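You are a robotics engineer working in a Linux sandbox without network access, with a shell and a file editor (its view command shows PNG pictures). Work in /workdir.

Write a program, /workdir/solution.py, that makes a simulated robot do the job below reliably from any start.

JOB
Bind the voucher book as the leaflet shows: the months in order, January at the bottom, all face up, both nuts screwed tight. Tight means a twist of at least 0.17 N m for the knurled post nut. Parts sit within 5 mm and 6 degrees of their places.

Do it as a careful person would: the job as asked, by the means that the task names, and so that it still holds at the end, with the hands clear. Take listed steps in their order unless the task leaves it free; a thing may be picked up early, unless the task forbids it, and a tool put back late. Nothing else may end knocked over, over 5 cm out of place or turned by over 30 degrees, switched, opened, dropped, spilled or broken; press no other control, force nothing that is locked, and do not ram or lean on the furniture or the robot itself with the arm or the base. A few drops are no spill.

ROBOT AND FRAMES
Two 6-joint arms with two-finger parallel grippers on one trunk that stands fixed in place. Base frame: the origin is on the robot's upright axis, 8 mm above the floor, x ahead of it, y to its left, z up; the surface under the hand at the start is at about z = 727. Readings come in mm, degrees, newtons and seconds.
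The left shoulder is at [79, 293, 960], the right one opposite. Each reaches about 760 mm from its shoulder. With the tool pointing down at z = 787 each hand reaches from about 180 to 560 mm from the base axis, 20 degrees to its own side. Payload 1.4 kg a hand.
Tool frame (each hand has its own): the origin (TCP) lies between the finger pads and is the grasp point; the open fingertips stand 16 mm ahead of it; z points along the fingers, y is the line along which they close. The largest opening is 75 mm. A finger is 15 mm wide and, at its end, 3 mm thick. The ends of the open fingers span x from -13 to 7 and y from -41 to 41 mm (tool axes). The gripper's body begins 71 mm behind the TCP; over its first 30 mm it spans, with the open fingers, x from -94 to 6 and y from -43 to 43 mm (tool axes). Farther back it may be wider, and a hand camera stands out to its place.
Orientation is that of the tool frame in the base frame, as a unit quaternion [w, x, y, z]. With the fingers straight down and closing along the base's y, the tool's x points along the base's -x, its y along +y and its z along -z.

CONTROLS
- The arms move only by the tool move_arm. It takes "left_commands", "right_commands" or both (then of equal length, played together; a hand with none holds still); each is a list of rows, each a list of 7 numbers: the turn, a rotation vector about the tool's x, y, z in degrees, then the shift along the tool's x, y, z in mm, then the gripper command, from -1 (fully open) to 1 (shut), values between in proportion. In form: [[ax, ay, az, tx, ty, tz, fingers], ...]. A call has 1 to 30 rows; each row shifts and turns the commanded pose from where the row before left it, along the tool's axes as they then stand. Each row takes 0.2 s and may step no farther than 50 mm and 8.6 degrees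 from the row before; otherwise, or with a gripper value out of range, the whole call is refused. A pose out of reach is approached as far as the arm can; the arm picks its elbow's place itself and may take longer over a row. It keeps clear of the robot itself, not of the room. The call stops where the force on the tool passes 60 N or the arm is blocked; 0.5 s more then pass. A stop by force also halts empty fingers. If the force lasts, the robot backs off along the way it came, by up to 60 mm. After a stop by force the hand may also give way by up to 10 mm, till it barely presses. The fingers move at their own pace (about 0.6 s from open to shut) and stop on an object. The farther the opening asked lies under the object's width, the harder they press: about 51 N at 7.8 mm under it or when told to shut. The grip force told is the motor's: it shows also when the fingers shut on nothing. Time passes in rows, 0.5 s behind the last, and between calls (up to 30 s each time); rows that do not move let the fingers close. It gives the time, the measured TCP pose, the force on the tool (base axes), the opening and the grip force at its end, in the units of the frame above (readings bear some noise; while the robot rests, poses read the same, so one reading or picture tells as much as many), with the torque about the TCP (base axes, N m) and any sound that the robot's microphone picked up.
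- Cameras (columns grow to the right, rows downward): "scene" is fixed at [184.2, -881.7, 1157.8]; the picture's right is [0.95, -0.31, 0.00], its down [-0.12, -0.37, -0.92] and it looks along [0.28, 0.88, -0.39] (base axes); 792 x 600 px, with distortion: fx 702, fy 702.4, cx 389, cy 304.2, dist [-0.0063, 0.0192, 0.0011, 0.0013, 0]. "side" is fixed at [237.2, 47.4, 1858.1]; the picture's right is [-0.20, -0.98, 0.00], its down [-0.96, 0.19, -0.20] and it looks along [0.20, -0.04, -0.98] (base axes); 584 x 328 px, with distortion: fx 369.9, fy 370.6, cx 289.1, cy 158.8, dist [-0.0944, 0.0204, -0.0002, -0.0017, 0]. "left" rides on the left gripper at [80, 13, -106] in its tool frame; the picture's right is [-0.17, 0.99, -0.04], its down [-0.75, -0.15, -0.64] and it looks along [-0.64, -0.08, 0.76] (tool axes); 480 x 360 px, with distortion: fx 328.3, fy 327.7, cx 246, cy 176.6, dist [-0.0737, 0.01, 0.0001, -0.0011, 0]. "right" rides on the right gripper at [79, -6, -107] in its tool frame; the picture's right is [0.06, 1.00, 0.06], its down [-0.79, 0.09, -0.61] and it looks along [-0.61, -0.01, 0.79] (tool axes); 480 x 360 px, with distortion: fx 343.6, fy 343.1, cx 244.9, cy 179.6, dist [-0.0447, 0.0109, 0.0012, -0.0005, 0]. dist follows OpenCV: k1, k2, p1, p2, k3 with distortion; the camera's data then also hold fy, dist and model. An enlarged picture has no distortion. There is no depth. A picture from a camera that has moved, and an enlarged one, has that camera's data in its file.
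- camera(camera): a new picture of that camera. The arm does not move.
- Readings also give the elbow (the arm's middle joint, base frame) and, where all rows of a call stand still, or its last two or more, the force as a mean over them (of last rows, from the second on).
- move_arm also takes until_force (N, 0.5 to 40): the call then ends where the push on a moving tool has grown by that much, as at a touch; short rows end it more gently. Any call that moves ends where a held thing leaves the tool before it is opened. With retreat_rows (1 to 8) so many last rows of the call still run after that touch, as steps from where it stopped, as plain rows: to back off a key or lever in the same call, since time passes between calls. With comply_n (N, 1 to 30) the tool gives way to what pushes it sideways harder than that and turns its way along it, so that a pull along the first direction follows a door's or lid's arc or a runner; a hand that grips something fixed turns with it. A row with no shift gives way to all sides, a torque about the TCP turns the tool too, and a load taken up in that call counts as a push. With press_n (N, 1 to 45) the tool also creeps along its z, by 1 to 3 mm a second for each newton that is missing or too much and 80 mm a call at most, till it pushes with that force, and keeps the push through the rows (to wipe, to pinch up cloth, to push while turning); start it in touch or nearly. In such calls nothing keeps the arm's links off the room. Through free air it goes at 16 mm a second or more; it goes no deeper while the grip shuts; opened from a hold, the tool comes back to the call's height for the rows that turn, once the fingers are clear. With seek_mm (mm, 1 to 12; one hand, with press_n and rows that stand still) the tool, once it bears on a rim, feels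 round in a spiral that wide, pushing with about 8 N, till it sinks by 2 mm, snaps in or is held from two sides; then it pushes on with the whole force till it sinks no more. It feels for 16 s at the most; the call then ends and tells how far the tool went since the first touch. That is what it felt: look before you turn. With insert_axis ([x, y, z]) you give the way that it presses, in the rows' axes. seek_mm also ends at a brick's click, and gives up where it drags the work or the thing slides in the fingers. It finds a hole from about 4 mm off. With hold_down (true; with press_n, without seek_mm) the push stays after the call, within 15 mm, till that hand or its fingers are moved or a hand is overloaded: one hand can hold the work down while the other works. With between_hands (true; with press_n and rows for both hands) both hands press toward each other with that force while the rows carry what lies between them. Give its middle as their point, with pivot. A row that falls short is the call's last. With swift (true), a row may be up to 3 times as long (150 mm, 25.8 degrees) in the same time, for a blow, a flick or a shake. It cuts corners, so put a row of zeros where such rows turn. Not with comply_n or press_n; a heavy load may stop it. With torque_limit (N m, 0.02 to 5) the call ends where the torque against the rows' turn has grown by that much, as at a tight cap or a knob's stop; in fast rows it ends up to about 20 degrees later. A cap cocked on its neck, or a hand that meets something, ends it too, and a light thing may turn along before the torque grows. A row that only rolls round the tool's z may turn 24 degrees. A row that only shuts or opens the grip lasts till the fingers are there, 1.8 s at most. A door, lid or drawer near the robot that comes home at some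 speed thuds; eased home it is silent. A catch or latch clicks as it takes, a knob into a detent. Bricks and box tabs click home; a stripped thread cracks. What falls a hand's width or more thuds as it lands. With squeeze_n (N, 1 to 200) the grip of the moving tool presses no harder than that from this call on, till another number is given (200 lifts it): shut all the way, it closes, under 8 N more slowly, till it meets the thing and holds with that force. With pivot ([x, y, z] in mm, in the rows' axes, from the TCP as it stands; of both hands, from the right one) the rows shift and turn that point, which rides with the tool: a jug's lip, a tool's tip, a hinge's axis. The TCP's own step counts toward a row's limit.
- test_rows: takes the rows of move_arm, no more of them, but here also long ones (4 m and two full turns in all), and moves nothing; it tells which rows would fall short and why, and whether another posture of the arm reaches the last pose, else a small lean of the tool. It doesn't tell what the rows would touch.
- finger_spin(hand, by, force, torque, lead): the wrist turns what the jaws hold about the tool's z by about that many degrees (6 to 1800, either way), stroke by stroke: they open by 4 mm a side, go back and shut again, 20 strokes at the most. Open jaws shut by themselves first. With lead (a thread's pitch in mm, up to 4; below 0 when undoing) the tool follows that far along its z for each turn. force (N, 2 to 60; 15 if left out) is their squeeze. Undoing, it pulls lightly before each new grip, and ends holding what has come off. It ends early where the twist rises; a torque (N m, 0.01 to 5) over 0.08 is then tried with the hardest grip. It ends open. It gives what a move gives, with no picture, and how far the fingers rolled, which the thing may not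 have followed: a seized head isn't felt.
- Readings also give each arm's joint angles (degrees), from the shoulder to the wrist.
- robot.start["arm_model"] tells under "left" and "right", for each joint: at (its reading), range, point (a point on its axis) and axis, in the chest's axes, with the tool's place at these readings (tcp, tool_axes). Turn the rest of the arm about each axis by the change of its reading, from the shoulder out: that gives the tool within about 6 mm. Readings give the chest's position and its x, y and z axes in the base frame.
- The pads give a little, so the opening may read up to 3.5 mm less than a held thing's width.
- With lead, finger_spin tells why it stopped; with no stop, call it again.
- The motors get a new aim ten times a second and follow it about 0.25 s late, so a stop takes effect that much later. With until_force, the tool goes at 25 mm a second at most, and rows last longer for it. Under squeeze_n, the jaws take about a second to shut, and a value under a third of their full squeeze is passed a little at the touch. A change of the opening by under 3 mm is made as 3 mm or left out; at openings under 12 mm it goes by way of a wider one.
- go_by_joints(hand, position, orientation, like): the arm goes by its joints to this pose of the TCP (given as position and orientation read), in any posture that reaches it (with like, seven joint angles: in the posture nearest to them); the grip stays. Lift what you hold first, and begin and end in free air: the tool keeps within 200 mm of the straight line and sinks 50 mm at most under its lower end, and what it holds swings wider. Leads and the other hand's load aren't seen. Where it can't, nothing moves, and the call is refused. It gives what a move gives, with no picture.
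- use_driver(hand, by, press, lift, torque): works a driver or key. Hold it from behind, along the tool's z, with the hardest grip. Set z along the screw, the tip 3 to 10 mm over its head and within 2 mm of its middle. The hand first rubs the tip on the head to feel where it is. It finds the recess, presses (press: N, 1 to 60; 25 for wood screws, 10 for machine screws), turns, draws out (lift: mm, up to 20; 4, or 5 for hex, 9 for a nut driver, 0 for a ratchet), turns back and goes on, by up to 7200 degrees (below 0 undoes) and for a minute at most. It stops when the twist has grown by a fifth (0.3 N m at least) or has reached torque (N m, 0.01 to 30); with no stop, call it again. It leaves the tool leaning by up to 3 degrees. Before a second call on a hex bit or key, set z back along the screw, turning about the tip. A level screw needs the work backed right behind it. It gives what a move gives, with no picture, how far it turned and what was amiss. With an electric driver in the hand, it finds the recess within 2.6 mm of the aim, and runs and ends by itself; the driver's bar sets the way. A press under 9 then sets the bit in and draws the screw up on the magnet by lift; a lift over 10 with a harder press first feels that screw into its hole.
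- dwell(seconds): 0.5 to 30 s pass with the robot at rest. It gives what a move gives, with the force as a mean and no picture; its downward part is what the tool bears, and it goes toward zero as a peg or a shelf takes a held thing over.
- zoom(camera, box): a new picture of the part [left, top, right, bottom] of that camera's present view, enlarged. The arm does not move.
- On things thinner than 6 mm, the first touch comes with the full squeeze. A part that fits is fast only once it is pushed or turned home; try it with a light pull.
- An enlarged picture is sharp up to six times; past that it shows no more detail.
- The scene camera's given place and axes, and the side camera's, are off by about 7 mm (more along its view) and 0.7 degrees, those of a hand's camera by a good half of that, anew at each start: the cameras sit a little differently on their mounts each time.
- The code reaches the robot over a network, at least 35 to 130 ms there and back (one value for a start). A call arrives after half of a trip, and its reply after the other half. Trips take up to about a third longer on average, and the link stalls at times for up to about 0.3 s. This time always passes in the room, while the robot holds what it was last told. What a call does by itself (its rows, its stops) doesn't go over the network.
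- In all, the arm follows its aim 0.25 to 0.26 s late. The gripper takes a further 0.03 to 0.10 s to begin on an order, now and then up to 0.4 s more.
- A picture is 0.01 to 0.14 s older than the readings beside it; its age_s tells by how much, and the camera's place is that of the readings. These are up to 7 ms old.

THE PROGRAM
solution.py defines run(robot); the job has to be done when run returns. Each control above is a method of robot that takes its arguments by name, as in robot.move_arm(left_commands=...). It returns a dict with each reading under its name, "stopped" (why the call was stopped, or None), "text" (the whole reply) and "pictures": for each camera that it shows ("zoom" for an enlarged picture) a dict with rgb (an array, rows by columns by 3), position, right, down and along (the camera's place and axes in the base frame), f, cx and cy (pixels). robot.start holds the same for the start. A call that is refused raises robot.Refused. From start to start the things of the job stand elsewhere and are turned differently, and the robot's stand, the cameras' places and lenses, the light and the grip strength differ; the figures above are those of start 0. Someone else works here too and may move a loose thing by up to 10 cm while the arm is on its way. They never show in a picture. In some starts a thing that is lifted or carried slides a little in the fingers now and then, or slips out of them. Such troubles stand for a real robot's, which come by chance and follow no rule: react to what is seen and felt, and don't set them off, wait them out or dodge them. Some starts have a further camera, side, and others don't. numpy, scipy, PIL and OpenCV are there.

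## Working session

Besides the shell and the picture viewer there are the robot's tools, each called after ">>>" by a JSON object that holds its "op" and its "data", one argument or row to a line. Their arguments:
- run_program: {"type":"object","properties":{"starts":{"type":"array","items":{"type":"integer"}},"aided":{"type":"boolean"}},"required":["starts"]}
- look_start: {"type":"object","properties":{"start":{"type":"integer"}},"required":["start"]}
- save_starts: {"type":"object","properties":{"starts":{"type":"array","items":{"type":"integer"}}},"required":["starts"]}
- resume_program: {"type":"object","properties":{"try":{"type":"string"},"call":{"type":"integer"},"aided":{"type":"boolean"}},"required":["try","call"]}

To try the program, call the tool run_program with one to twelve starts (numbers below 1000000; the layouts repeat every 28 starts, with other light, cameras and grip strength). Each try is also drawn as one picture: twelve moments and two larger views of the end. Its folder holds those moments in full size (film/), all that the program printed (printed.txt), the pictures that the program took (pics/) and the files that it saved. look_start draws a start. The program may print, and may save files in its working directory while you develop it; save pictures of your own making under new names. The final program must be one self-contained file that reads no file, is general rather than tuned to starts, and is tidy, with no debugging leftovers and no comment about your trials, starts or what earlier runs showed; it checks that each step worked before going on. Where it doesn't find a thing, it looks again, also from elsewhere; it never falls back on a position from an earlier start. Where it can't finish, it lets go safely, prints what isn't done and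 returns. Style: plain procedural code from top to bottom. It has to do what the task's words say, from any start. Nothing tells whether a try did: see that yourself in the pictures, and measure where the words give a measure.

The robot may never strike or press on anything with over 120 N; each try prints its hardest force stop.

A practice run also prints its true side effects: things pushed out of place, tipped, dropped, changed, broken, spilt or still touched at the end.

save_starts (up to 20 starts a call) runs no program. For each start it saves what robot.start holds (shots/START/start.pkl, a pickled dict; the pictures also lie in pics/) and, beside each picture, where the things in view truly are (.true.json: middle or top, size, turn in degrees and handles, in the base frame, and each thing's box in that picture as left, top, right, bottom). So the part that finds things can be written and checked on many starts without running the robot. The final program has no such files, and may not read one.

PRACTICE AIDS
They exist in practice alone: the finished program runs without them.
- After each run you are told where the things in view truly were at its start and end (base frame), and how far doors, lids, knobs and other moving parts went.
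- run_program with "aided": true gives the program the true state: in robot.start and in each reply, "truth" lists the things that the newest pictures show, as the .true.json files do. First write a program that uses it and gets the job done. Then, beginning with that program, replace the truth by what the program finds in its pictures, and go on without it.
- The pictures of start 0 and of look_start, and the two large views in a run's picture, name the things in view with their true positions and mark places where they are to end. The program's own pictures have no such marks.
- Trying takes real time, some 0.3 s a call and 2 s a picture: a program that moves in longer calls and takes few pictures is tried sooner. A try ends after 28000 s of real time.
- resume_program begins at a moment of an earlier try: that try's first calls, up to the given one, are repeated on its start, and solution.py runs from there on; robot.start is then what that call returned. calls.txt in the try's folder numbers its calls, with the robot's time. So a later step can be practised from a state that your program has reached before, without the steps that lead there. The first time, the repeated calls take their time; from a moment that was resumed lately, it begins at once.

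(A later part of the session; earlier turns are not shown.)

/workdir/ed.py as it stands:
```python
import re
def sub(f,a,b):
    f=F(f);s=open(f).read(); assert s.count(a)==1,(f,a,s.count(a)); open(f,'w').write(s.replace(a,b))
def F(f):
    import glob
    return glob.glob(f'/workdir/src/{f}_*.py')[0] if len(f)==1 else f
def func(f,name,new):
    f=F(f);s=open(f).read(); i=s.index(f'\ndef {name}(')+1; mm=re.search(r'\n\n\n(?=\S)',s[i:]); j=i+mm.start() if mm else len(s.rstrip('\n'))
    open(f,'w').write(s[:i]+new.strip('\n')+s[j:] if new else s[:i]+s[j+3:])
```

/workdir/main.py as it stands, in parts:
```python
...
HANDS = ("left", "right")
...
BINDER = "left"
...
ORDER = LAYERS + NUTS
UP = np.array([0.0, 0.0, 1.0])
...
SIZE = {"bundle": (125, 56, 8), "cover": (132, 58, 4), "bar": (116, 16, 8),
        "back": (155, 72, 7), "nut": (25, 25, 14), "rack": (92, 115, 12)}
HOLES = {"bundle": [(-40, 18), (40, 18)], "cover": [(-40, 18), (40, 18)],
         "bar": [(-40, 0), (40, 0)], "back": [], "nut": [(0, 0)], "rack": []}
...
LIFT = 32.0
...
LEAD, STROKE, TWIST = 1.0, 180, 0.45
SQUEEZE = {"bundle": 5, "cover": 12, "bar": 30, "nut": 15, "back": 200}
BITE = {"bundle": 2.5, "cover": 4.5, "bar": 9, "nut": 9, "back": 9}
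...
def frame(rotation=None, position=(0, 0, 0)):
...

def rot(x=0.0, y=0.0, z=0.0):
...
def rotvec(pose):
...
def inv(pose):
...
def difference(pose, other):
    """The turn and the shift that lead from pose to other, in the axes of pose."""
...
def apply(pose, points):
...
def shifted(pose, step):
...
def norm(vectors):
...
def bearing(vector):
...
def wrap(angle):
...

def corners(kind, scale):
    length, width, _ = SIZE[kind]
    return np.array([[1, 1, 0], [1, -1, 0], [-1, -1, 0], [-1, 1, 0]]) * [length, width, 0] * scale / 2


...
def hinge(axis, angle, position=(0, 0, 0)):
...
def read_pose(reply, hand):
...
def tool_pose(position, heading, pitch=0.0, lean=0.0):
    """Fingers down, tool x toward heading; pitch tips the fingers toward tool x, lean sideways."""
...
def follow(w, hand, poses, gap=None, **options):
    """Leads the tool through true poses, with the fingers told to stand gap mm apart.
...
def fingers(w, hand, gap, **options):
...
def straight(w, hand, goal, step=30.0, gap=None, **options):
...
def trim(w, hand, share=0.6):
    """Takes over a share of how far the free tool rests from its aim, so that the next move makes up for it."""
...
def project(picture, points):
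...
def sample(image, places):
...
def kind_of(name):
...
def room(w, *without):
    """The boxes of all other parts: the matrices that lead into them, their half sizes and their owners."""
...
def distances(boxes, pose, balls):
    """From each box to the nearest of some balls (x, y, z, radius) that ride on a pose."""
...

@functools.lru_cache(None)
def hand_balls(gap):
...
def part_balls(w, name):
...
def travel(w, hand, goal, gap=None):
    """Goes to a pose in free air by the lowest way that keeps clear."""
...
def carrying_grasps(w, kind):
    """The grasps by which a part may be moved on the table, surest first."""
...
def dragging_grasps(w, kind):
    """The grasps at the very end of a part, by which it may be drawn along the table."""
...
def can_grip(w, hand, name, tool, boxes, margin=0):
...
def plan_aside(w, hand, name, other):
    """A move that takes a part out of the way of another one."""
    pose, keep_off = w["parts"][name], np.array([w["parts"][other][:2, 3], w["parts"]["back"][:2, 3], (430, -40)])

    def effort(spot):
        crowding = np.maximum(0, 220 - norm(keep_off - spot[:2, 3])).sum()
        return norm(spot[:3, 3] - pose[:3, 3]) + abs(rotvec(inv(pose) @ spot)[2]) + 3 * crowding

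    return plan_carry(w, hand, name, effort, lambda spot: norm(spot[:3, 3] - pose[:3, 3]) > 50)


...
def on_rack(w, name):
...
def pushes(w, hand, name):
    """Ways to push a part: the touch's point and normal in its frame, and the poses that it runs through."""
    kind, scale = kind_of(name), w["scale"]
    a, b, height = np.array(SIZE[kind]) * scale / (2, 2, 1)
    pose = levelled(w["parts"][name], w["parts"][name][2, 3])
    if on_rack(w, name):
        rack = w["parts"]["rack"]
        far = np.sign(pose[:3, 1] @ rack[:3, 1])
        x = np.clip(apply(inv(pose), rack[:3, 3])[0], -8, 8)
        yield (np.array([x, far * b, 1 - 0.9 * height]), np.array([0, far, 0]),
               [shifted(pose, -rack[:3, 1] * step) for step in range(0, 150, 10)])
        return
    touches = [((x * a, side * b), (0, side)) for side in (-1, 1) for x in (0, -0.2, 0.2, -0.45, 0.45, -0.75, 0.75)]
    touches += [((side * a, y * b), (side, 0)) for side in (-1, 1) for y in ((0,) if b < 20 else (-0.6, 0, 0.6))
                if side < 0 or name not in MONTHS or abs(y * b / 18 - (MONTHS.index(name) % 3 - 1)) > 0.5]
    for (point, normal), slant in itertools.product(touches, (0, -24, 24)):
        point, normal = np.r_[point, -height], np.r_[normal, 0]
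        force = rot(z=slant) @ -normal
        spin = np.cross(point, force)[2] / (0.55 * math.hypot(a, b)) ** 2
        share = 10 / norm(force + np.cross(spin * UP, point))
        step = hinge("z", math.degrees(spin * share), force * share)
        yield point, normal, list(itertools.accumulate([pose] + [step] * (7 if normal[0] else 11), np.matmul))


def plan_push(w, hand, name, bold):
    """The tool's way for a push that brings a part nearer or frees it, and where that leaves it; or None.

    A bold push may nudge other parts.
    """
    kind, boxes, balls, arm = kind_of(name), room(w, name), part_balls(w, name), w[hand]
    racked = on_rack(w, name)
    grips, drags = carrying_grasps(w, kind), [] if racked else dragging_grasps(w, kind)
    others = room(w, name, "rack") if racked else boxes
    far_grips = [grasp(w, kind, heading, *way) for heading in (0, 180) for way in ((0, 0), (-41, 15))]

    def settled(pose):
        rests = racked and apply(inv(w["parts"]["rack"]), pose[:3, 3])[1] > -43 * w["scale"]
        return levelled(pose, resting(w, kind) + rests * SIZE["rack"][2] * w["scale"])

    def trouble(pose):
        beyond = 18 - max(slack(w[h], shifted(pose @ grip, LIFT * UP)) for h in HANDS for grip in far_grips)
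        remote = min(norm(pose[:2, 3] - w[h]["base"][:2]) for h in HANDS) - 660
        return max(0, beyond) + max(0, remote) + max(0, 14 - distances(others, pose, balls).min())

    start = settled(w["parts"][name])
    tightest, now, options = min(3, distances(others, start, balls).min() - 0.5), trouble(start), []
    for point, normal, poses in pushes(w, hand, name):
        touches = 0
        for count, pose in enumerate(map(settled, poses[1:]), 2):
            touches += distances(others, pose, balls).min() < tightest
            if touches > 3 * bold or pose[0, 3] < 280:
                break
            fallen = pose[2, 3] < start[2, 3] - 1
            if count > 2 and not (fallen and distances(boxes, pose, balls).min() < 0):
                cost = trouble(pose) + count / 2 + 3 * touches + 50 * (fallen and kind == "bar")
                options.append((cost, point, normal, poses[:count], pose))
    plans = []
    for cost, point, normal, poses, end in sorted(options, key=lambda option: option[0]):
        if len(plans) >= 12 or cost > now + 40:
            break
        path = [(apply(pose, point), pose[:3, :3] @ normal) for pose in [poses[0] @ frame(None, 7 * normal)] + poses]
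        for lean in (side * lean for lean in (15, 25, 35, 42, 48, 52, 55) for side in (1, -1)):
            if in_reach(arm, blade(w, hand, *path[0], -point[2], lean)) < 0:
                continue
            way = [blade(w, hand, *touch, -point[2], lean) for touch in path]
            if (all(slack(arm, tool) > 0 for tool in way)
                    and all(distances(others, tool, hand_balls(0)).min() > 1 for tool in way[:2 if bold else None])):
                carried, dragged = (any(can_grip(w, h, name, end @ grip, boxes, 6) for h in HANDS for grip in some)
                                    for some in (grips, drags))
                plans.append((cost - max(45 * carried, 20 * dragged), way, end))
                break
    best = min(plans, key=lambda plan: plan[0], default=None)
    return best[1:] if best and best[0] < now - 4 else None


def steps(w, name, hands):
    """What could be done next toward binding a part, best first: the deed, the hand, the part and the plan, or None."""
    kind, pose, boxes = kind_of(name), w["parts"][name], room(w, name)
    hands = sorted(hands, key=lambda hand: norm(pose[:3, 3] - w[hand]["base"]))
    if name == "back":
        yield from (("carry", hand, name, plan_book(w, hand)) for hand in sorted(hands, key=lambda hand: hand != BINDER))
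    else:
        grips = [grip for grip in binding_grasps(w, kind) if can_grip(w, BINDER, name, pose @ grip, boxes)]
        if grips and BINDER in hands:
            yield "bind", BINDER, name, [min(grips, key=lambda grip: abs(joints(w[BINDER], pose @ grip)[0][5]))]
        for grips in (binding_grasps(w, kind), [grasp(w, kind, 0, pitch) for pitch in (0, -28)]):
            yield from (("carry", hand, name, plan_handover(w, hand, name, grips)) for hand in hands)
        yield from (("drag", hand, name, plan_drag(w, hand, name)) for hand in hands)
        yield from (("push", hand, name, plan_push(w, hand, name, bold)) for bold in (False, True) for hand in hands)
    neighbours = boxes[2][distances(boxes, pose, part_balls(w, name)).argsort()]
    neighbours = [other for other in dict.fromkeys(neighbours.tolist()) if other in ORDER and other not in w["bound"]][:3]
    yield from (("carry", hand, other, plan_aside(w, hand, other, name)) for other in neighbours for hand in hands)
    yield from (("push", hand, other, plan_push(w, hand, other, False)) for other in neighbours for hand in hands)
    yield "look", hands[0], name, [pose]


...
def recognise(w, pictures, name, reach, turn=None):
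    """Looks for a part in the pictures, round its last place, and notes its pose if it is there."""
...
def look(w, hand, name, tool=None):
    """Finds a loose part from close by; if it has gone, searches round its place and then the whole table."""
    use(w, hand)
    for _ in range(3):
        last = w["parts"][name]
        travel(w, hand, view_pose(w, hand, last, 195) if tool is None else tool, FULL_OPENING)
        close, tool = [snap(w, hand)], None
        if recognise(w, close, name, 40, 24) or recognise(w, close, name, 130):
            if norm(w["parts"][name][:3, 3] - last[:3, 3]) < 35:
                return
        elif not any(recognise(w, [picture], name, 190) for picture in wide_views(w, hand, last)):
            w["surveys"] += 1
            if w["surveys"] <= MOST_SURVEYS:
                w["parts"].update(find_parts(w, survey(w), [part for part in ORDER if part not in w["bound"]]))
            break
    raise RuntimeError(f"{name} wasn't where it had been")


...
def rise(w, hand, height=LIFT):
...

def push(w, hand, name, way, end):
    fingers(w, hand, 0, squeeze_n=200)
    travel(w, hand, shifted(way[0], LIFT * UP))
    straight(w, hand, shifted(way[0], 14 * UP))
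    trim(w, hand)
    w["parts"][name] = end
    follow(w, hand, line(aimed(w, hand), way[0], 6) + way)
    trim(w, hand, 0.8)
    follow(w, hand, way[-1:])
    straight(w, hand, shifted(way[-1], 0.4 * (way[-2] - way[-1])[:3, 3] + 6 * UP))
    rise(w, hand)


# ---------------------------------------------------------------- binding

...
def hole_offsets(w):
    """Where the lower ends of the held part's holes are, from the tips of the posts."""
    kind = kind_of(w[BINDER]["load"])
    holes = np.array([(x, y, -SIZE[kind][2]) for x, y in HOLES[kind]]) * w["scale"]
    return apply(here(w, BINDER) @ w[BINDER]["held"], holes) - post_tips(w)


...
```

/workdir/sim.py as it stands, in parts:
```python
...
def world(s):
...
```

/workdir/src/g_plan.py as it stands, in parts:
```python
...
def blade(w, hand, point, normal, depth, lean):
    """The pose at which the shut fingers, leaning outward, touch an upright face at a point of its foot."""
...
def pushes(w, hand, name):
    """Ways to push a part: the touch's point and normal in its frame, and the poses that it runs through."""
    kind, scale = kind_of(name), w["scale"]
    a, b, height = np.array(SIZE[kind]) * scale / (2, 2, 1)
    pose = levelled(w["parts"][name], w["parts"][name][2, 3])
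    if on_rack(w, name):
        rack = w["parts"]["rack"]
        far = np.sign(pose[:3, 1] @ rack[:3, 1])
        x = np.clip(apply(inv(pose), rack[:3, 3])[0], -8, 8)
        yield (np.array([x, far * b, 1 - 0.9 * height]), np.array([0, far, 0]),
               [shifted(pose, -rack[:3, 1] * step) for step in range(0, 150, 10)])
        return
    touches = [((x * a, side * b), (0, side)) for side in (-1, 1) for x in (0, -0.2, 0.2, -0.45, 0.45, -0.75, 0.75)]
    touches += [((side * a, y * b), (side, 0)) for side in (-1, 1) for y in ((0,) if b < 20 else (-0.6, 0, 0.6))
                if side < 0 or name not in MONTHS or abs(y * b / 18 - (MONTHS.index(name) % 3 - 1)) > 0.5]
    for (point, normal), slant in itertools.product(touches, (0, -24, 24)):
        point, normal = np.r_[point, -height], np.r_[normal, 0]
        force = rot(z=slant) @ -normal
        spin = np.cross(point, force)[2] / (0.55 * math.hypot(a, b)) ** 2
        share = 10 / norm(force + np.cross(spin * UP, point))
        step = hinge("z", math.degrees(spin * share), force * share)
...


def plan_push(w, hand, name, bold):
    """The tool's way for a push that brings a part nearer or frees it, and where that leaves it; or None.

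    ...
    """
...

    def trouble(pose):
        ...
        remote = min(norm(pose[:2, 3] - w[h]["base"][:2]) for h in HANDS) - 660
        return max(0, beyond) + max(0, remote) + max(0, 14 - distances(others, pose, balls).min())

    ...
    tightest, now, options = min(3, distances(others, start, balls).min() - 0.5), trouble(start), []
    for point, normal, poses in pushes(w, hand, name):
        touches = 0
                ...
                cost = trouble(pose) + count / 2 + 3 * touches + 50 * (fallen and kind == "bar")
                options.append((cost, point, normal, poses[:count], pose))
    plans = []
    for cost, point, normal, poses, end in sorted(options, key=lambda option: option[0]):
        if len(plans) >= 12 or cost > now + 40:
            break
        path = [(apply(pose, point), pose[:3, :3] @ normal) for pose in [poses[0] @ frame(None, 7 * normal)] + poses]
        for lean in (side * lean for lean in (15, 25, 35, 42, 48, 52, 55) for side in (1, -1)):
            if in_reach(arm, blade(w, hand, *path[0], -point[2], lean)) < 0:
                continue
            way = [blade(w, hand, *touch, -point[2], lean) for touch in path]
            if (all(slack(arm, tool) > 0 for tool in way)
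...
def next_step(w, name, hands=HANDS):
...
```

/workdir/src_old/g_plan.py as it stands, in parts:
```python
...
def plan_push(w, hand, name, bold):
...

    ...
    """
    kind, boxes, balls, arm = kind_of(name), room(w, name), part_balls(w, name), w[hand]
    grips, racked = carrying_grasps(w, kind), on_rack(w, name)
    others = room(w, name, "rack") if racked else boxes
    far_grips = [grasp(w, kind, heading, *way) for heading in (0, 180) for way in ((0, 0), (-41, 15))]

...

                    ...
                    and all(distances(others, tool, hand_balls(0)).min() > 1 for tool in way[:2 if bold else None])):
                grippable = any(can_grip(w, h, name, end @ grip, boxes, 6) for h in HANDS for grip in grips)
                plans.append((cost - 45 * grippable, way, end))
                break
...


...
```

```bash
cd /workdir && W=130 ./L | grep -v "gap=7" | grep -v "n=[0-9][0-9]\|squeeze" | sed 's/np.float64//g'; ./P '037*' 161-230 5 380
```

```text
SEEN February 0.97 [ 0.04 0.94 -23.38 0.83 5.58 -3.04]
POSE [767.24 133.85 731.38] -37.09089350471751 726.4926786181594
R 698.546538701821
[-87.8, -46.3, -19.9, 0.4, 12.5, 23.2] [(15.3), (15.4), (15.5), (15.5), (15.5), 
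 #167 t=341.0 l n=1 p=[753.0, 153.6, 780.5] F=[-7.1, 1.1, 1.8]  gap=0.0 grip=42.1 
 #168 t=342.5 l n=4 p=[758.6, 152.4, 768.9] F=[-0.7, -0.1, 4.1]  gap=0.0 grip=42.0 
 #171 t=344.4 l n=6 p=[739.8, 156.6, 770.4] F=[7.7, -1.7, 0.7]  gap=0.0 grip=41.9 
 #174 t=346.2 l n=5 p=[731.4, 158.0, 789.9] F=[2.2, -1.5, -1.5]  gap=0.0 grip=41.5 
SEEN February 0.96 [-0.02 0.03 2.45 -1.59 -0.39 -0.27]
POSE [755.9 136.34 731.13] -34.6431997658081 714.8873912370051
R 685.5517616619518
[-75.4, -33.9, -7.4, 13.0, 25.1, (34.6)] [(15.1), (15.2), (15.3), (15.3), np.flo
 #179 t=358.8 l n=9 p=[742.0, 146.7, 798.9] F=[-7.3, 2.4, 0.7]  gap=0.0 grip=45.3 
 #180 t=359.6 l n=1 p=[740.1, 146.2, 781.0] F=[-0.5, -0.4, 1.4]  gap=0.0 grip=45.7 
 #181 t=360.9 l n=4 p=[744.9, 146.2, 768.0] F=[-6.0, 0.9, 6.5]  gap=0.0 grip=45.0 
 #184 t=362.9 l n=6 p=[727.5, 149.2, 769.7] F=[5.6, -2.1, 1.1]  gap=0.0 grip=45.7 
 #187 t=364.7 l n=5 p=[717.7, 152.0, 788.0] F=[4.4, -1.4, -1.1]  gap=0.0 grip=45.0 
SEEN February 0.9 [ 0.3 -0.19 4.09 8.41 12.85 1.66]
POSE [760.32 143.97 732.62] -30.549051376604698 717.493233095836
R 686.2982817075812
[-68.1, -27.5, (-6.8), 17.6, 29.0, (36.4)] [(16.5), (16.6), (16.7), (1
 #192 t=379.9 l n=3 p=[744.3, 164.7, 798.7] F=[-5.7, 0.6, 1.7]  gap=0.0 grip=44.6 
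 #193 t=380.7 l n=1 p=[744.1, 163.6, 783.3] F=[4.1, -1.2, -0.7]  gap=0.0 grip=44.5 
 #194 t=382.1 l n=4 p=[751.2, 162.3, 770.7] F=[-4.3, 0.7, 4.7]  gap=0.0 grip=45.1 
 #197 t=384.2 l n=7 p=[730.2, 164.3, 769.2] F=[4.6, -2.1, 1.3]  gap=0.0 grip=44.6 
 #200 t=386.0 l n=5 p=[722.6, 167.8, 791.0] F=[4.6, -0.3, -2.8]  gap=0.0 grip=44.9 
SEEN February 0.93 [ 0.17 0.34 1.24 8.16 3.5 -0.18]
POSE [759.28 144.6 732.35] -29.306335797538132 716.3419856785432
R 684.5219408806107
[-67.0, -26.3, (-1.0), 18.9, 30.4, (37.3)] [(16.5), (16.6), (16.7), (1
 #205 t=399.3 l n=3 p=[738.8, 152.2, 798.4] F=[2.6, -1.3, 1.3]  gap=0.0 grip=45.1 
 #206 t=400.1 l n=1 p=[738.6, 152.5, 779.9] F=[-7.2, 2.1, 2.5]  gap=0.0 grip=45.3 
 #207 t=401.4 l n=4 p=[745.1, 152.0, 769.1] F=[-3.4, 0.6, 3.0]  gap=0.0 grip=44.4 
 #210 t=403.4 l n=6 p=[725.8, 156.5, 769.4] F=[5.8, -0.5, 1.6]  gap=0.0 grip=45.9 
 #213 t=405.2 l n=5 p=[717.9, 157.2, 790.7] F=[4.7, -1.8, -1.7]  gap=0.0 grip=45.1 
SEEN February 0.95 [-0.27 -0.35 0.1 7.74 3.45 0.51]
POSE [757.89 145.57 732.73] -29.210153489564885 714.76768660061 None
```

View /workdir/v/a.jpg

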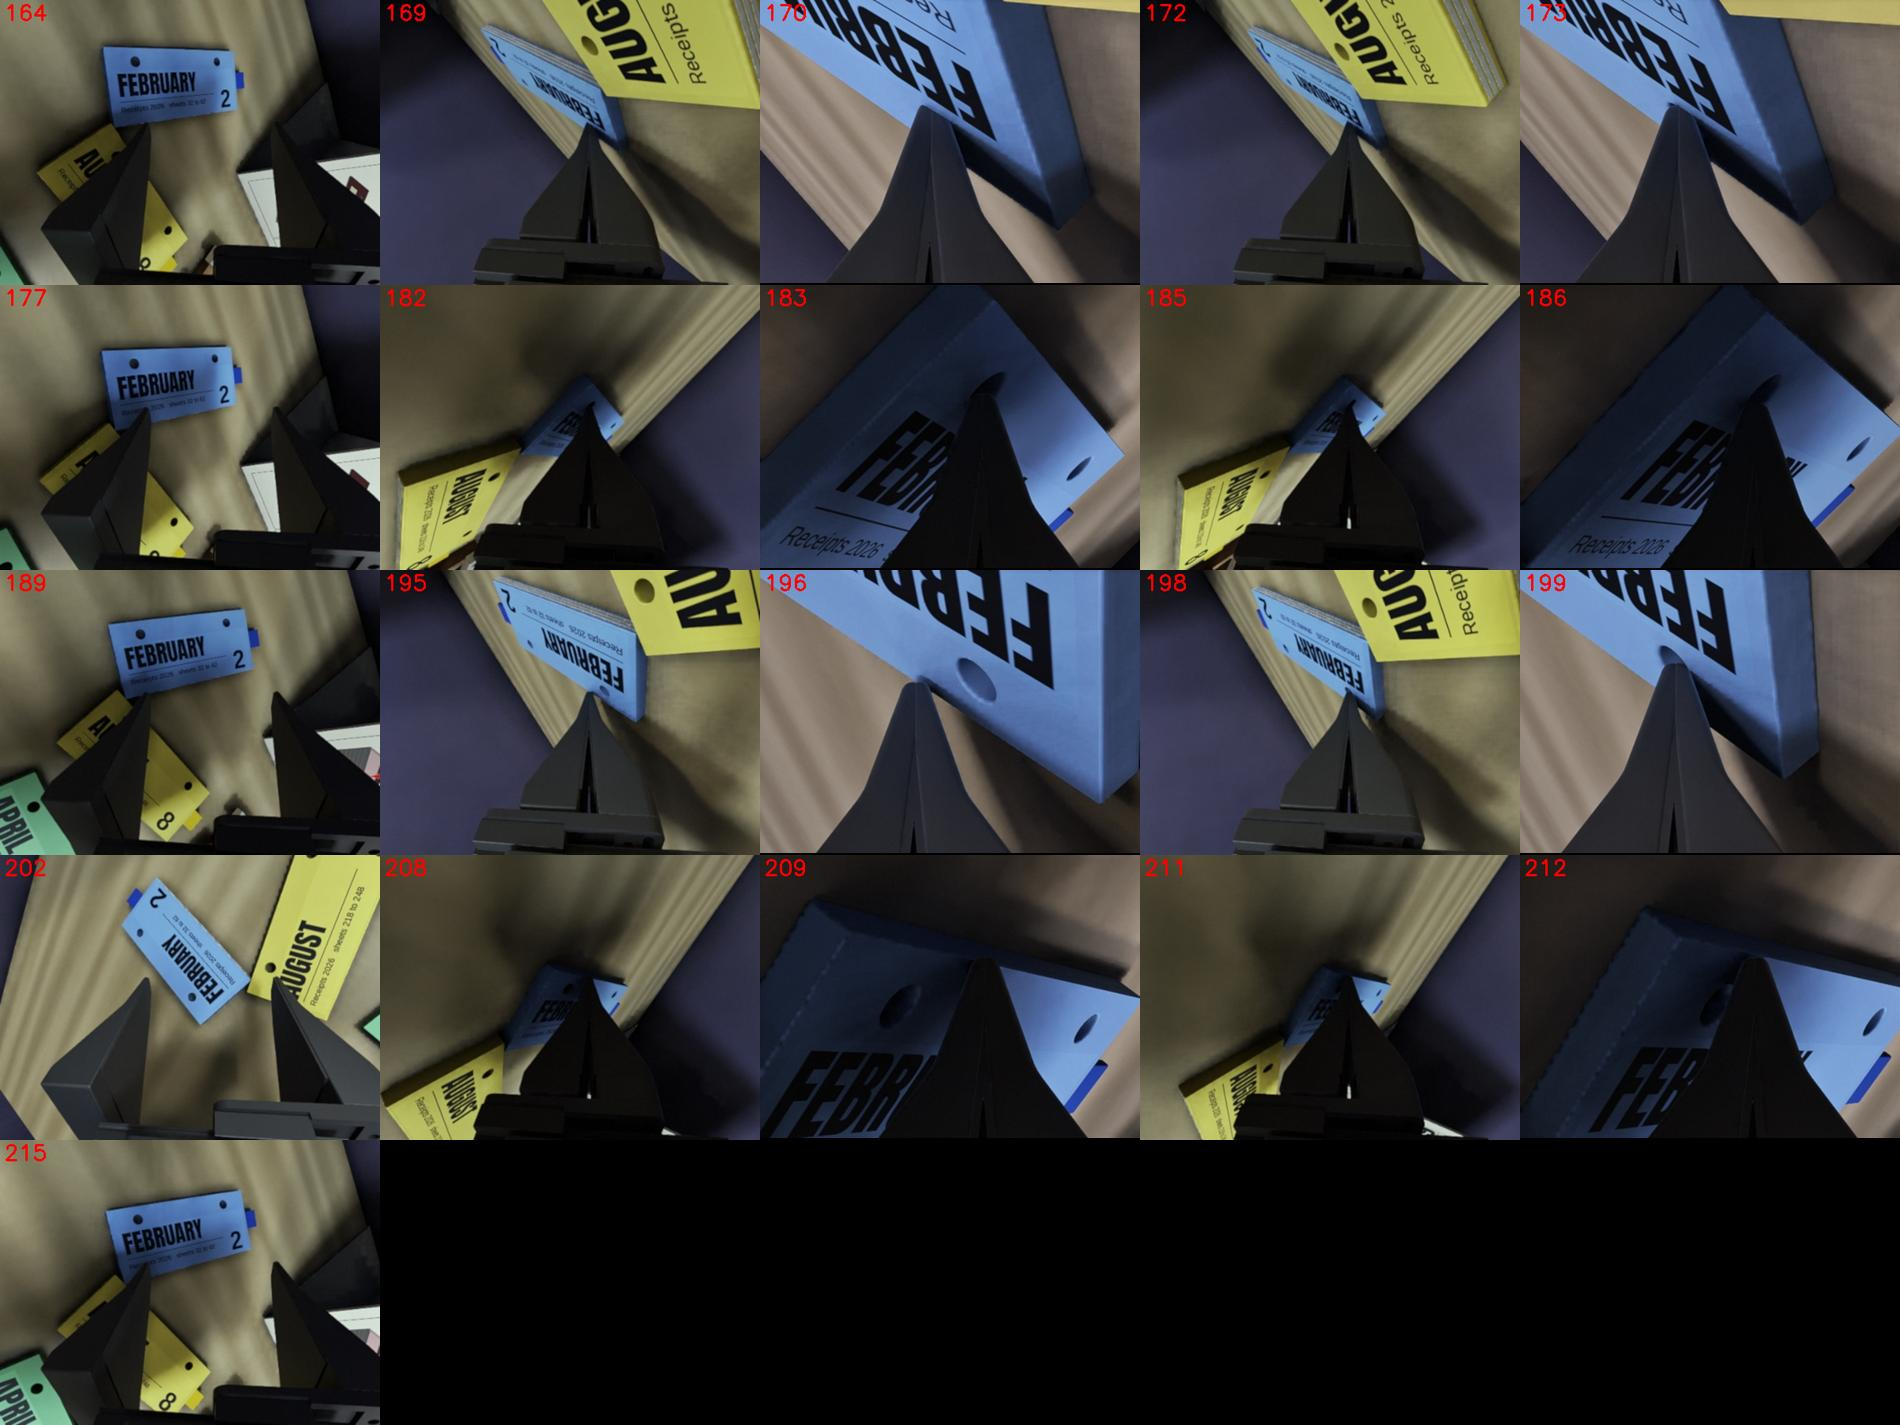

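```bash
cd /workdir && python - <<'E'
from ed import *
func('g','blade','''def blade(w, hand, point, normal, depth, lean, roll):
    """The pose at which the shut fingers, leaning outward, touch an upright face at a point of its foot.

    With a roll, it is their front corner that reaches the point.
    """
    side = 1 if lean > 0 else -1
    pose = tool_pose(point, bearing(point - w[hand]["base"]) - 90 * side, 0, lean)
    if roll:
        return pose @ hinge("z", side * roll) @ frame(None, (-6.5, -2.5 * side, -15.5))
    pose, balls = pose @ frame(None, (0, -3 * side, -16)), hand_balls(0)
    centres = apply(pose, balls[:, :3]) - point
    low = centres[:, 2] - balls[:, 3] < depth
    return shifted(pose, -normal * (centres[low] @ normal - balls[low, 3]).min())
''')
sub('g',"in its frame, and the poses","in its frame, the fingers' roll, and the poses")
sub('g',"np.array([0, far, 0]),\n","np.array([0, far, 0]), 0,\n")
sub('g','''        return
    touches = [''','''        return

    def slide(point, force):
        spin = np.cross(point, force)[2] / (0.65 * math.hypot(a, b)) ** 2
        share = 10 / norm(force + np.cross(spin * UP, point))
        return hinge("z", math.degrees(spin * share), force * share)

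    touches = [''')
s=open('src/g_plan.py').read()
a=s.index('    for (point, normal), slant in itertools.product(touches');b=s.index('def plan_push')
s=s[:a]+'''    for (point, normal), slant in itertools.product(touches, (0, -20, 20)):
        point, normal = np.r_[point, -height], np.r_[normal, 0]
        step = slide(point, rot(z=slant) @ -normal)
        yield point, normal, 0, list(itertools.accumulate([pose] + [step] * (9 if normal[0] else 11), np.matmul))
    for (x, y), slant in itertools.product(HOLES[kind] if kind != "nut" else [], (0, -25, 25)):
        point, poses = np.array([x * scale, y * scale, -10]), [pose]
        inward = w[hand]["base"] - apply(pose, point)
        pull = rot(z=bearing(inward) + slant)[:, 0]
        for _ in range(11):
            poses.append(poses[-1] @ slide(point, pull @ poses[-1][:3, :3]))
        if norm(inward[:2]) > 650:
            yield point, -pull @ pose[:3, :3], 33, poses


'''+s[b:]
open('src/g_plan.py','w').write(s)
sub('g','max(0, remote) + max(0, 14','2 * max(0, remote) + max(0, 14')
sub('g','for point, normal, poses in pushes','for point, normal, roll, poses in pushes')
sub('g','''
                options.append((cost, point, normal, poses[:count], pose))''',''' + roll / 3
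                options.append((cost, point, normal, roll, poses[:count], pose))''')
sub('g','for cost, point, normal, poses, end in','for cost, point, normal, roll, poses, end in')
sub('g','frame(None, 7 * normal)','frame(None, (1 if roll else 7) * normal)')
sub('g','*path[0], -point[2], lean)','*path[0], -point[2], lean, roll)')
sub('g','*touch, -point[2], lean)','*touch, -point[2], lean, roll)')
sub('g','''        for lean in (side * lean for lean in (15, 25, 35, 42, 48, 52, 55) for side in (1, -1)):
''','''        # The fingers' sloping rear edge rides up on a part, unless they stand steeply.
        sideways = math.sin(math.radians(bearing(path[0][1]) - bearing(path[0][0] - arm["base"])))
        leans = [15, 25, 35, 42, 48, 52, 55, 58, -15, -25] + [-35, -42, -48, -52, -55] * (abs(sideways) < 0.45)
        for lean in math.copysign(1, sideways) * np.array(leans):
''')
func('b','trim','''def trim(w, hand, share=0.6, axes=(1, 1, 1)):
    """Takes over a share of how far the free tool rests from its aim, so that the next move makes up for it."""
    aim, read = w[hand]["aim"], read_pose(w["reply"], hand)
    turn = share * min(axes) * rotvec(inv(aim) @ read)
    w[hand]["aim"] = shifted(aim @ frame(rot(*turn)), share * (read - aim)[:3, 3] * axes)
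''')
func('i','push','''def push(w, hand, name, way, end):
    fingers(w, hand, 0, squeeze_n=200)
    travel(w, hand, shifted(way[0], LIFT * UP))
    straight(w, hand, shifted(way[0], 17 * UP))
    trim(w, hand)
    w["parts"][name] = end
    straight(w, hand, way[0], 6)
    for pose in way[1:]:
        follow(w, hand, [pose])
        trim(w, hand, 0.4, (1, 1, 0))
    straight(w, hand, shifted(way[-1], 0.5 * (way[-2] - way[-1])[:3, 3] + 6 * UP))
    rise(w, hand)
    trim(w, hand)
''')
E
python dev.py; cat > t42.py <<'E'
from sim import *
rng=np.random.default_rng(int(sys.argv[1]))
for k in range(12):
    s=(16,6,0,19)[k%4];w=world(s);P=w['parts'];P['back']=next_step(w,'back')[3][1];del P['January'];n='February';b=w['left']['base']
    out=(P[n][:3,3]-b)*(1,1,0);R=rng.uniform(722,746);rel=rng.uniform(-130,-55)
    P[n]=hinge('z',bearing(out)+rel,P[n][:3,3]+out*(R/norm(out)-1));o=f'{s} R{R:.0f}/{rel:.0f}: '
    for it in range(14):
        d,h,part,pl=next_step(w,n)
        if d in('look','bind') or (d=='carry' and part==n): o+=d;break
        E=pl[1]
        if d=='push':
            f=rng.uniform(.65,1);dd=difference(P[part],E);E=P[part]@hinge('z',dd[2]*f*rng.uniform(.8,1.1),dd[3:]*f+np.r_[rng.normal(0,1.5,2),0])
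        P[part]=E;v=(E[:3,3]-b)[:2]
        o+=(f"{d[0]}{norm(v):.0f}/{wrap(bearing(E[:3,0])-bearing(v)):.0f} " if part==n else f'{d}({part[:3]}) ')
    print(o,flush=True)
E
python t42.py 1 > a.out & python t42.py 2 > b.out; wait; cat a.out b.out
```

```text
16 R734/-59: p740/-41 p701/-17 d617/-20 carry
6 R740/-90: p742/-130 p747/-141 carry(Apr) carry(Apr) carry(Apr) carry(Apr) carry(Apr) carry(Apr) carry(Apr) carry(Apr) carry(Apr) carry(Apr) carry(Apr) carry(Apr) 
0 R740/-109: p745/-141 carry(Apr) push(Nov) carry(Nov) p739/-149 p657/171 carry
19 R723/-82: p719/-133 p665/-163 carry
16 R742/-79: p749/-40 carry(Apr) carry(Apr) carry(Apr) carry(Apr) carry(Apr) carry(Apr) carry(Apr) carry(Apr) carry(Apr) carry(Apr) carry(Apr) carry(Apr) carry(Apr) 
6 R724/-66: p732/-32 p721/-11 p726/-2 p729/-4 p729/2 p728/1 p726/-0 p725/1 p726/-1 p728/1 p726/-1 p726/0 p724/-1 p723/1 
0 R740/-78: p745/-52 p750/-38 push(Aug) carry(Aug) carry(Aug) carry(Apr) carry(Apr) carry(Apr) carry(Apr) carry(Apr) carry(Apr) carry(Apr) carry(Apr) carry(Apr) 
19 R727/-109: p733/-134 p688/-166 carry
16 R744/-78: p751/-50 p755/-38 carry(Apr) carry(Apr) carry(Apr) carry(Apr) carry(Apr) carry(Apr) carry(Apr) carry(Apr) carry(Apr) carry(Apr) carry(Apr) carry(Apr) 
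6 R740/-91: p741/-52 p747/-38 push(Aug) push(Aug) carry(Aug) p736/-26 p648/21 carry
0 R731/-101: p740/-133 p744/-142 carry(Apr) carry(Apr) carry(Apr) carry(Apr) carry(Apr) carry(Apr) carry(Apr) carry(Apr) carry(Apr) carry(Apr) carry(Apr) carry(Apr) 
19 R744/-129: p750/-144 carry(Nov) carry(Nov) carry(Apr) carry(Apr) carry(Apr) carry(Apr) carry(Apr) carry(Apr) carry(Apr) carry(Apr) carry(Apr) carry(Apr) carry(Apr) 
16 R728/-108: p732/-119 p738/-137 p714/-166 d614/-166 carry
6 R732/-83: p727/-133 p719/-151 p698/-161 p667/-162 p657/-168 carry(Apr) carry(Apr) carry(Apr) carry(Apr) carry(Apr) carry(Apr) carry(Apr) carry(Apr) carry(Apr) 
0 R734/-85: p736/-132 p742/-143 carry(Apr) carry(Apr) carry(Apr) carry(Apr) carry(Apr) carry(Apr) carry(Apr) carry(Apr) carry(Apr) carry(Apr) carry(Apr) carry(Apr) 
19 R735/-114: p737/-131 p684/-169 carry
16 R736/-73: p744/-44 carry(Apr) carry(Apr) carry(Apr) carry(Apr) carry(Apr) carry(Apr) carry(Apr) carry(Apr) carry(Apr) carry(Apr) carry(Apr) carry(Apr) carry(Apr) 
6 R736/-122: p740/-137 carry(Apr) carry(Apr) push(Aug) carry(Aug) p713/-163 d620/-160 carry
0 R745/-113: p753/-143 carry(Apr) push(Nov) carry(Nov) carry(Nov) carry(Nov) carry(Nov) carry(Nov) carry(Nov) carry(Nov) carry(Nov) carry(Nov) carry(Nov) carry(Nov) 
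19 R722/-68: p678/-38 d632/-36 carry
16 R730/-126: p735/-130 p708/-163 d618/-163 carry
6 R737/-109: p749/-150 p734/177 p725/168 p730/167 p725/173 p724/-177 p723/172 p724/171 p717/173 p720/177 p723/-176 p721/-179 p723/180 p722/-179 
0 R726/-101: p718/-52 p681/-25 carry
19 R729/-81: p725/-127 p668/-167 carry
```

```bash
cd /workdir && python - <<'E'
from ed import *
sub('g','pose[:3, :3], 33, poses','pose[:3, :3], 27, poses')
sub('g','''        remote = min(norm(pose[:2, 3] - w[h]["base"][:2]) for h in HANDS) - 660
''','''        remote = min(norm((apply(pose, hole_points(w, kind)) - w[h]["base"])[:, :2]).min() for h in HANDS) - 640
''')
sub('a','''def corners(kind, scale):''','''def hole_points(w, kind, depth=0.0):
    return np.array([(x, y, -depth * SIZE[kind][2]) for x, y in HOLES[kind]]) * w["scale"]


def corners(kind, scale):''')
sub('i','''    kind = kind_of(w[BINDER]["load"])
    holes = np.array([(x, y, -SIZE[kind][2]) for x, y in HOLES[kind]]) * w["scale"]
''','''    holes = hole_points(w, kind_of(w[BINDER]["load"]), 1)
''')
sub('g','if touches > 3 * bold or','if touches > (6 if roll else 3) * bold or')
sub('g','''                carried, dragged = (any(can_grip(w, h, name, end @ grip, boxes, 6) for h in HANDS for grip in some)
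                                    for some in (grips, drags))
                plans.append((cost - max(45 * carried, 20 * dragged), way, end))''','''                grippable = any(can_grip(w, h, name, end @ grip, boxes, 6) for h in HANDS for grip in grips)
                plans.append((cost - 45 * grippable, way, end))''')
sub('g','''    racked = on_rack(w, name)
    grips, drags = carrying_grasps(w, kind), [] if racked else dragging_grasps(w, kind)
''','''    grips, racked = carrying_grasps(w, kind), on_rack(w, name)
''')
sub('g','lambda spot: norm(spot[:3, 3] - pose[:3, 3]) > 50)','lambda spot: norm(spot[:2, 3] - keep_off[0]) > 240)')
sub('g','''    neighbours = boxes[2][distances(boxes, pose, part_balls(w, name)).argsort()]
    neighbours = [other for other in dict.fromkeys(neighbours.tolist()) if other in ORDER and other not in w["bound"]][:3]
    yield from (("carry", hand, other, plan_aside(w, hand, other, name)) for other in neighbours for hand in hands)
    yield from (("push", hand, other, plan_push(w, hand, other, False)) for other in neighbours for hand in hands)
''','''    for other in neighbours(w, name, 220):
        yield from (("carry", hand, other, plan_aside(w, hand, other, name)) for hand in hands)
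    for other in neighbours(w, name, 150):
        yield from (("push", hand, other, plan_push(w, hand, other, False)) for hand in hands)
''')
sub('f','''@functools.lru_cache(None)''','''def neighbours(w, name, reach):
    """The loose parts round a part, nearest first."""
    pose, boxes = w["parts"][name], room(w, name)
    owners = dict.fromkeys(boxes[2][distances(boxes, pose, part_balls(w, name)).argsort()].tolist())
    return [other for other in owners
            if other in ORDER and other not in w["bound"] and norm((w["parts"][other] - pose)[:3, 3]) < reach]


@functools.lru_cache(None)''')
sub('h','''            if norm(w["parts"][name][:3, 3] - last[:3, 3]) < 35:
                return
''','''            if norm(w["parts"][name][:3, 3] - last[:3, 3]) < 35:
                for other in neighbours(w, name, 125):
                    if sample(close[0]["free"], project(close[0], apply(w["parts"][other], corners(kind_of(other), 1)))).sum() > 2:
                        recognise(w, close, other, 50, 30)
                return
''')
E
python dev.py; python t42.py 1 > a.out & python t42.py 2 > b.out; wait; cat a.out b.out
```

```text
16 R734/-59: p747/-27 p660/-7 carry
6 R740/-90: p743/-50 p751/-32 p727/-1 p721/5 p718/3 p674/-1 p663/-1 carry(Apr) push(Aug) carry
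0 R742/-92: p746/-136 p758/-158 p724/-167 p712/173 p684/147 p681/157 carry
19 R726/-94: p732/-143 p671/-173 carry
16 R738/-112: p754/-150 p676/-170 p662/179 carry
6 R728/-98: p732/-133 p743/-156 p724/-177 p722/172 p718/173 p681/164 carry
0 R736/-67: p754/-29 p709/-15 p694/-3 carry
19 R741/-73: p754/-23 p692/-10 carry
16 R734/-71: p748/-30 p655/-6 carry
6 R725/-75: p733/-41 p725/-4 p721/4 p682/0 p664/-1 carry(Apr) push(Aug) carry
0 R740/-97: p744/-137 p692/-164 carry
19 R741/-83: p750/-39 p756/-26 look
16 R728/-108: p736/-123 p746/-144 p670/-166 carry
6 R732/-83: p739/-32 p728/-4 p726/1 p690/-0 p666/1 carry(Apr) push(Aug) carry
0 R743/-84: p752/-37 p758/-25 look
19 R739/-96: p748/-151 p668/-174 carry
16 R726/-116: p735/-125 p691/-167 carry
6 R734/-60: p749/-25 p728/2 p723/6 p720/3 p684/1 p666/-1 carry(Apr) push(Nov) p659/-6 carry
0 R744/-58: p755/-34 p760/-27 look
19 R744/-65: p758/-33 p762/-25 look
16 R733/-70: p749/-21 p742/5 p691/20 p672/19 p632/43 carry
6 R733/-69: p747/-31 p721/-1 p676/-2 carry
0 R743/-112: p754/-142 p761/-158 look
19 R728/-98: p736/-140 p671/-169 carry
```

```bash
cd /workdir && python - <<'E'
from ed import *
sub('g','(0, -0.2, 0.2, -0.45, 0.45, -0.75, 0.75)','(0, -0.2, 0.2, -0.45, 0.45, -0.8, 0.8)')
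sub('g','55, 58, -15, -25]','55, 58, 61, -15, -25]')
sub('a','"nut": 15, "back": 200}','"nut": 25, "back": 200}')
E
python dev.py; ./R 023_start16 128 February; (python t42.py 2 > b.out &)
```

```text
(no output)
```

>>> {"op": "resume_program", "data": {
  "try": "023_start16",
  "call": 128
}}

```text
start 16: the program ran to its end; ended at 490 s after 166 calls; force stops 0; side effects: none; picture: runs/038_start16/film.png
truly, at the start (base frame, mm): voucher book back middle [516.0, -92.0, 791.0], turned -94.0 degrees; january receipt bundle middle [481.0, -271.0, 734.0], turned -100.0 degrees; february receipt bundle middle [784.0, 162.0, 734.0], turned -100.0 degrees; march receipt bundle middle [257.0, -397.0, 734.0], turned -96.0 degrees; april receipt bundle middle [572.0, 98.0, 734.0], turned -116.0 degrees; may receipt bundle middle [538.0, -490.0, 734.0], turned -111.0 degrees; june receipt bundle middle [404.0, 309.0, 734.0], turned -73.0 degrees; july receipt bundle middle [339.0, -236.0, 734.0], turned -91.0 degrees; august receipt bundle middle [670.0, 80.0, 734.0], turned -104.0 degrees; september receipt bundle middle [401.0, 111.0, 734.0], turned -109.0 degrees; october receipt bundle middle [365.0, -449.0, 734.0], turned -125.0 degrees; november receipt bundle middle [542.0, 287.0, 734.0], turned -105.0 degrees; december receipt bundle middle [616.0, -239.0, 734.0], turned -113.0 degrees; voucher book cover middle [614.0, -65.0, 744.0], turned -102.0 degrees; clamp bar middle [681.0, -68.0, 746.0], turned -95.0 degrees; knurled post nut middle [449.0, -73.0, 737.0], turned -125.0 degrees
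truly, at the end (base frame, mm): voucher book back middle [337.0, 168.0, 791.0], turned -122.0 degrees; january receipt bundle middle [341.0, 169.0, 741.0], turned -122.0 degrees; february receipt bundle middle [341.0, 168.0, 749.0], turned -122.0 degrees; march receipt bundle middle [257.0, -397.0, 734.0], turned -96.0 degrees; april receipt bundle middle [572.0, 98.0, 734.0], turned -116.0 degrees; may receipt bundle middle [538.0, -490.0, 734.0], turned -111.0 degrees; june receipt bundle middle [404.0, 309.0, 734.0], turned -73.0 degrees; july receipt bundle middle [339.0, -236.0, 734.0], turned -91.0 degrees; august receipt bundle middle [670.0, 80.0, 734.0], turned -104.0 degrees; september receipt bundle middle [401.0, 111.0, 734.0], turned -109.0 degrees; october receipt bundle middle [365.0, -449.0, 734.0], turned -125.0 degrees; november receipt bundle middle [542.0, 287.0, 734.0], turned -105.0 degrees; december receipt bundle middle [616.0, -239.0, 734.0], turned -113.0 degrees; voucher book cover middle [614.0, -65.0, 744.0], turned -102.0 degrees; clamp bar middle [681.0, -68.0, 746.0], turned -95.0 degrees; knurled post nut middle [449.0, -73.0, 737.0], turned -125.0 degrees
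```

```bash
cd /workdir && ./S | grep -v HELD; cat b.out
```

```text
CK 128 February 0
SEEN February 0.97 [-0.81 -0.13 -0.07 -0.59 4.6 0.21]
STEP February push left
CK 148 February 26
SEEN February 0.88 [0.47 1.12 -13.56 -0.09 9.61 -2.63]
STEP February push left
CK 169 February 47
SEEN February 0.94 [0.64 0.91 -39.76 77.02 -25.05 -1.08]
SEEN February 0.91 [-0.11 -0.05 0.25 -2.51 0.78 -1.67]
STEP February push left
CK 189 February 69
SEEN February 0.95 [0.56 0.9 -33.46 65.75 -17.22 -1.08]
SEEN February 0.95 [-0.21 0.09 0.08 -2.66 -1.82 -1.69]
STEP February push left
CK 208 February 91
SEEN February 0.97 [0.47 1.06 -28.68 58.79 -14.49 -1.23]
SEEN February 0.95 [-0.17 -0.42 0.04 -3.9 -2.77 -0.26]
STEP February push left
CK 226 February 110
SEEN February 0.79 [0.35 0.71 -23.11 50.8 -10.71 -1.1 ]
SEEN February 0.77 [0.81 1.08 0.86 6.05 2.05 -0.2 ]
STEP February push left
CK 246 February 135
SEEN February 0.81 [0.24 0.81 -20.59 43.38 -13.69 -2.8 ]
SEEN February 0.93 [0.07 0.19 0.17 1.44 0.45 0.93]
STEP February drag left
GRIP February left 55.4 7.6 [2.29 -0.02 -2.24] -0.71
CK 257 February 151
SEEN February 0.97 [0.19 1.06 1.01 2.28 1.67 -1.58]
STEP February carry left
GRIP February left 55.7 6.3 [0.11 -1.01 -2.43] -0.66
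CK 269 February 169
SEEN February 0.99 [-0.13 -0.31 0.8 2.11 0.75 -1.3 ]
SEEN April 0.93 [-0.51 0.91 0.66 0.02 -2.53 1.41]
STEP February bind left
GRIP February left 55.7 6.6 [-0.38 -1.05 0.41] 0.42
TIPS [0.8 1.12 0.32 0.16] [0.69 0.81] 81.1
OVER [-0.3 0.16 3.74 -0.24 0.13 3.74]
DOWN [-0.41 -0.09 -5.14 -0.49 -0.04 -5.4 ]
DEEP [-0.44 -0.52 -14.12 -0.6 -0.43 -14.02]
SEEN February 0.9 [-0.05 -0.09 -0.38 0.91 0.46 1.1 ]
HEIGHTS [1.04 1.17]
CK 294 end 204
16 R728/-108: p736/-123 p708/-149 p667/-169 carry
6 R732/-83: p739/-32 p729/-5 p727/4 p726/8 p678/1 p662/-0 carry(Apr) push(Aug) carry
0 R739/-105: p752/-143 p762/-157 look
19 R731/-57: p671/1 carry
16 R726/-116: p735/-125 p691/-167 carry
6 R734/-60: p749/-25 p728/2 p723/6 p720/3 p684/1 p666/-1 carry(Apr) push(Nov) p659/-6 carry
0 R744/-58: p755/-34 p760/-27 look
19 R744/-65: p758/-33 p762/-25 p728/18 p653/23 carry
16 R743/-88: p747/-46 p718/-30 p708/-24 d680/-25 carry
6 R725/-57: p710/-43 p719/-31 p708/-15 p705/-11 p674/-5 carry
0 R728/-98: p736/-138 p700/-161 p672/-171 carry
19 R724/-68: p662/-13 carry
```

```bash
cd /workdir && W=110 ./L | sed -n '/^CK 169/,/^CK 208/p' | grep -v "gap=7"
```

```text
CK 169 February 47
SEEN February 0.94 [ 0.64 0.91 -39.76 77.02 -25.05 -1.08]
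SEEN February 0.91 [-0.11 -0.05 0.25 -2.51 0.78 -1.67]
STEP February push left
 #174 t=311.4 l n=3 {'squeeze_n': 200} p=[742.4, 119.8, 821.2] F=[-2.09, 0.94, 0.69]  gap=0.0 grip=41.0 
 #175 t=313.6 l n=8 p=[768.2, 169.8, 796.2] F=[-7.1, 1.5, 1.0]  gap=0.0 grip=41.2 
 #176 t=314.4 l n=1 p=[767.9, 169.6, 781.2] F=[2.6, -0.5, -1.1]  gap=0.0 grip=41.0 
 #177 t=315.7 l n=3 p=[772.7, 167.9, 769.5] F=[-5.2, 0.8, 3.8]  gap=0.0 grip=41.0 
 #178 t=316.5 l n=1 p=[772.5, 168.3, 770.3] F=[1.6, -0.5, 2.2]  gap=0.0 grip=40.8 
 #179 t=317.2 l n=1 p=[762.6, 169.6, 770.6] F=[7.1, -2.8, 0.1]  gap=0.0 grip=41.2 
 #180 t=318.0 l n=1 p=[752.1, 172.8, 771.2] F=[6.1, -3.5, 1.0]  gap=0.0 grip=40.6 
 #181 t=318.8 l n=1 p=[740.4, 177.3, 770.7] F=[5.1, -1.8, 0.4]  gap=0.0 grip=41.1 
 #182 t=319.6 l n=1 p=[730.5, 181.3, 769.4] F=[5.7, -2.2, 0.4]  gap=0.0 grip=41.5 
 #183 t=320.4 l n=1 p=[716.4, 185.1, 762.8] F=[2.7, -0.3, 0.5]  gap=0.0 grip=40.6 
 #184 t=321.1 l n=1 p=[708.8, 186.9, 762.6] F=[4.1, -0.7, -1.7]  gap=0.0 grip=41.5 
 #185 t=321.9 l n=1 p=[700.5, 188.9, 762.8] F=[4.9, -1.1, -1.3]  gap=0.0 grip=41.0 
 #186 t=322.7 l n=1 p=[692.5, 193.1, 762.8] F=[5.9, -2.1, -2.1]  gap=0.0 grip=41.3 
 #187 t=323.5 l n=1 p=[683.7, 197.3, 762.3] F=[4.8, -0.6, -1.6]  gap=0.0 grip=40.6 
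 #188 t=324.2 l n=1 p=[684.1, 196.4, 763.1] F=[-1.1, 1.3, -0.4]  gap=0.0 grip=41.1 
 #189 t=325.2 l n=2 p=[684.1, 196.3, 794.4] F=[3.9, -0.7, -2.3]  gap=0.0 grip=40.7 
CK 189 February 69
SEEN February 0.95 [ 0.56 0.9 -33.46 65.75 -17.22 -1.08]
SEEN February 0.95 [-0.21 0.09 0.08 -2.66 -1.82 -1.69]
STEP February push left
 #194 t=335.5 l n=3 {'squeeze_n': 200} p=[738.9, 127.2, 821.8] F=[-1.73, 0.42, 0.97]  gap=0.0 grip=42.1 
 #195 t=337.9 l n=9 p=[760.0, 173.9, 794.8] F=[-7.5, 2.4, 1.8]  gap=0.0 grip=41.8 
 #196 t=338.7 l n=1 p=[761.1, 173.5, 780.8] F=[-4.9, 0.4, 1.8]  gap=0.0 grip=41.7 
 #197 t=339.8 l n=3 p=[765.1, 172.4, 770.5] F=[-2.3, 0.5, 3.0]  gap=0.0 grip=42.0 
 #198 t=340.6 l n=1 p=[765.9, 172.4, 770.7] F=[3.8, -1.6, 2.1]  gap=0.0 grip=42.0 
 #199 t=341.4 l n=1 p=[755.8, 174.0, 770.5] F=[7.4, -2.2, 0.9]  gap=0.0 grip=41.5 
 #200 t=342.2 l n=1 p=[745.0, 176.5, 771.0] F=[6.3, -2.8, 1.0]  gap=0.0 grip=42.2 
 #201 t=343.0 l n=1 p=[733.1, 181.5, 770.5] F=[6.6, -2.0, 0.9]  gap=0.0 grip=42.2 
 #202 t=343.8 l n=1 p=[721.8, 185.8, 769.0] F=[5.2, -1.7, 0.7]  gap=0.0 grip=41.5 
 #203 t=344.5 l n=1 p=[708.4, 189.2, 762.7] F=[4.9, -1.6, -1.1]  gap=0.0 grip=42.3 
 #204 t=345.3 l n=1 p=[701.7, 191.0, 762.4] F=[5.3, -1.2, -1.1]  gap=0.0 grip=42.1 
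 #205 t=346.1 l n=1 p=[693.0, 194.0, 762.1] F=[4.8, -1.7, -0.4]  gap=0.0 grip=41.8 
 #206 t=347.1 l n=1 p=[684.5, 198.1, 762.4] F=[1.4, -0.8, -1.1]  gap=0.0 grip=42.0 
 #207 t=347.8 l n=1 p=[684.4, 197.8, 763.2] F=[-3.0, 0.3, -0.6]  gap=0.0 grip=41.6 
 #208 t=348.8 l n=2 p=[684.8, 197.7, 794.0] F=[4.0, -1.6, -3.5]  gap=0.0 grip=42.2 
CK 208 February 91
```

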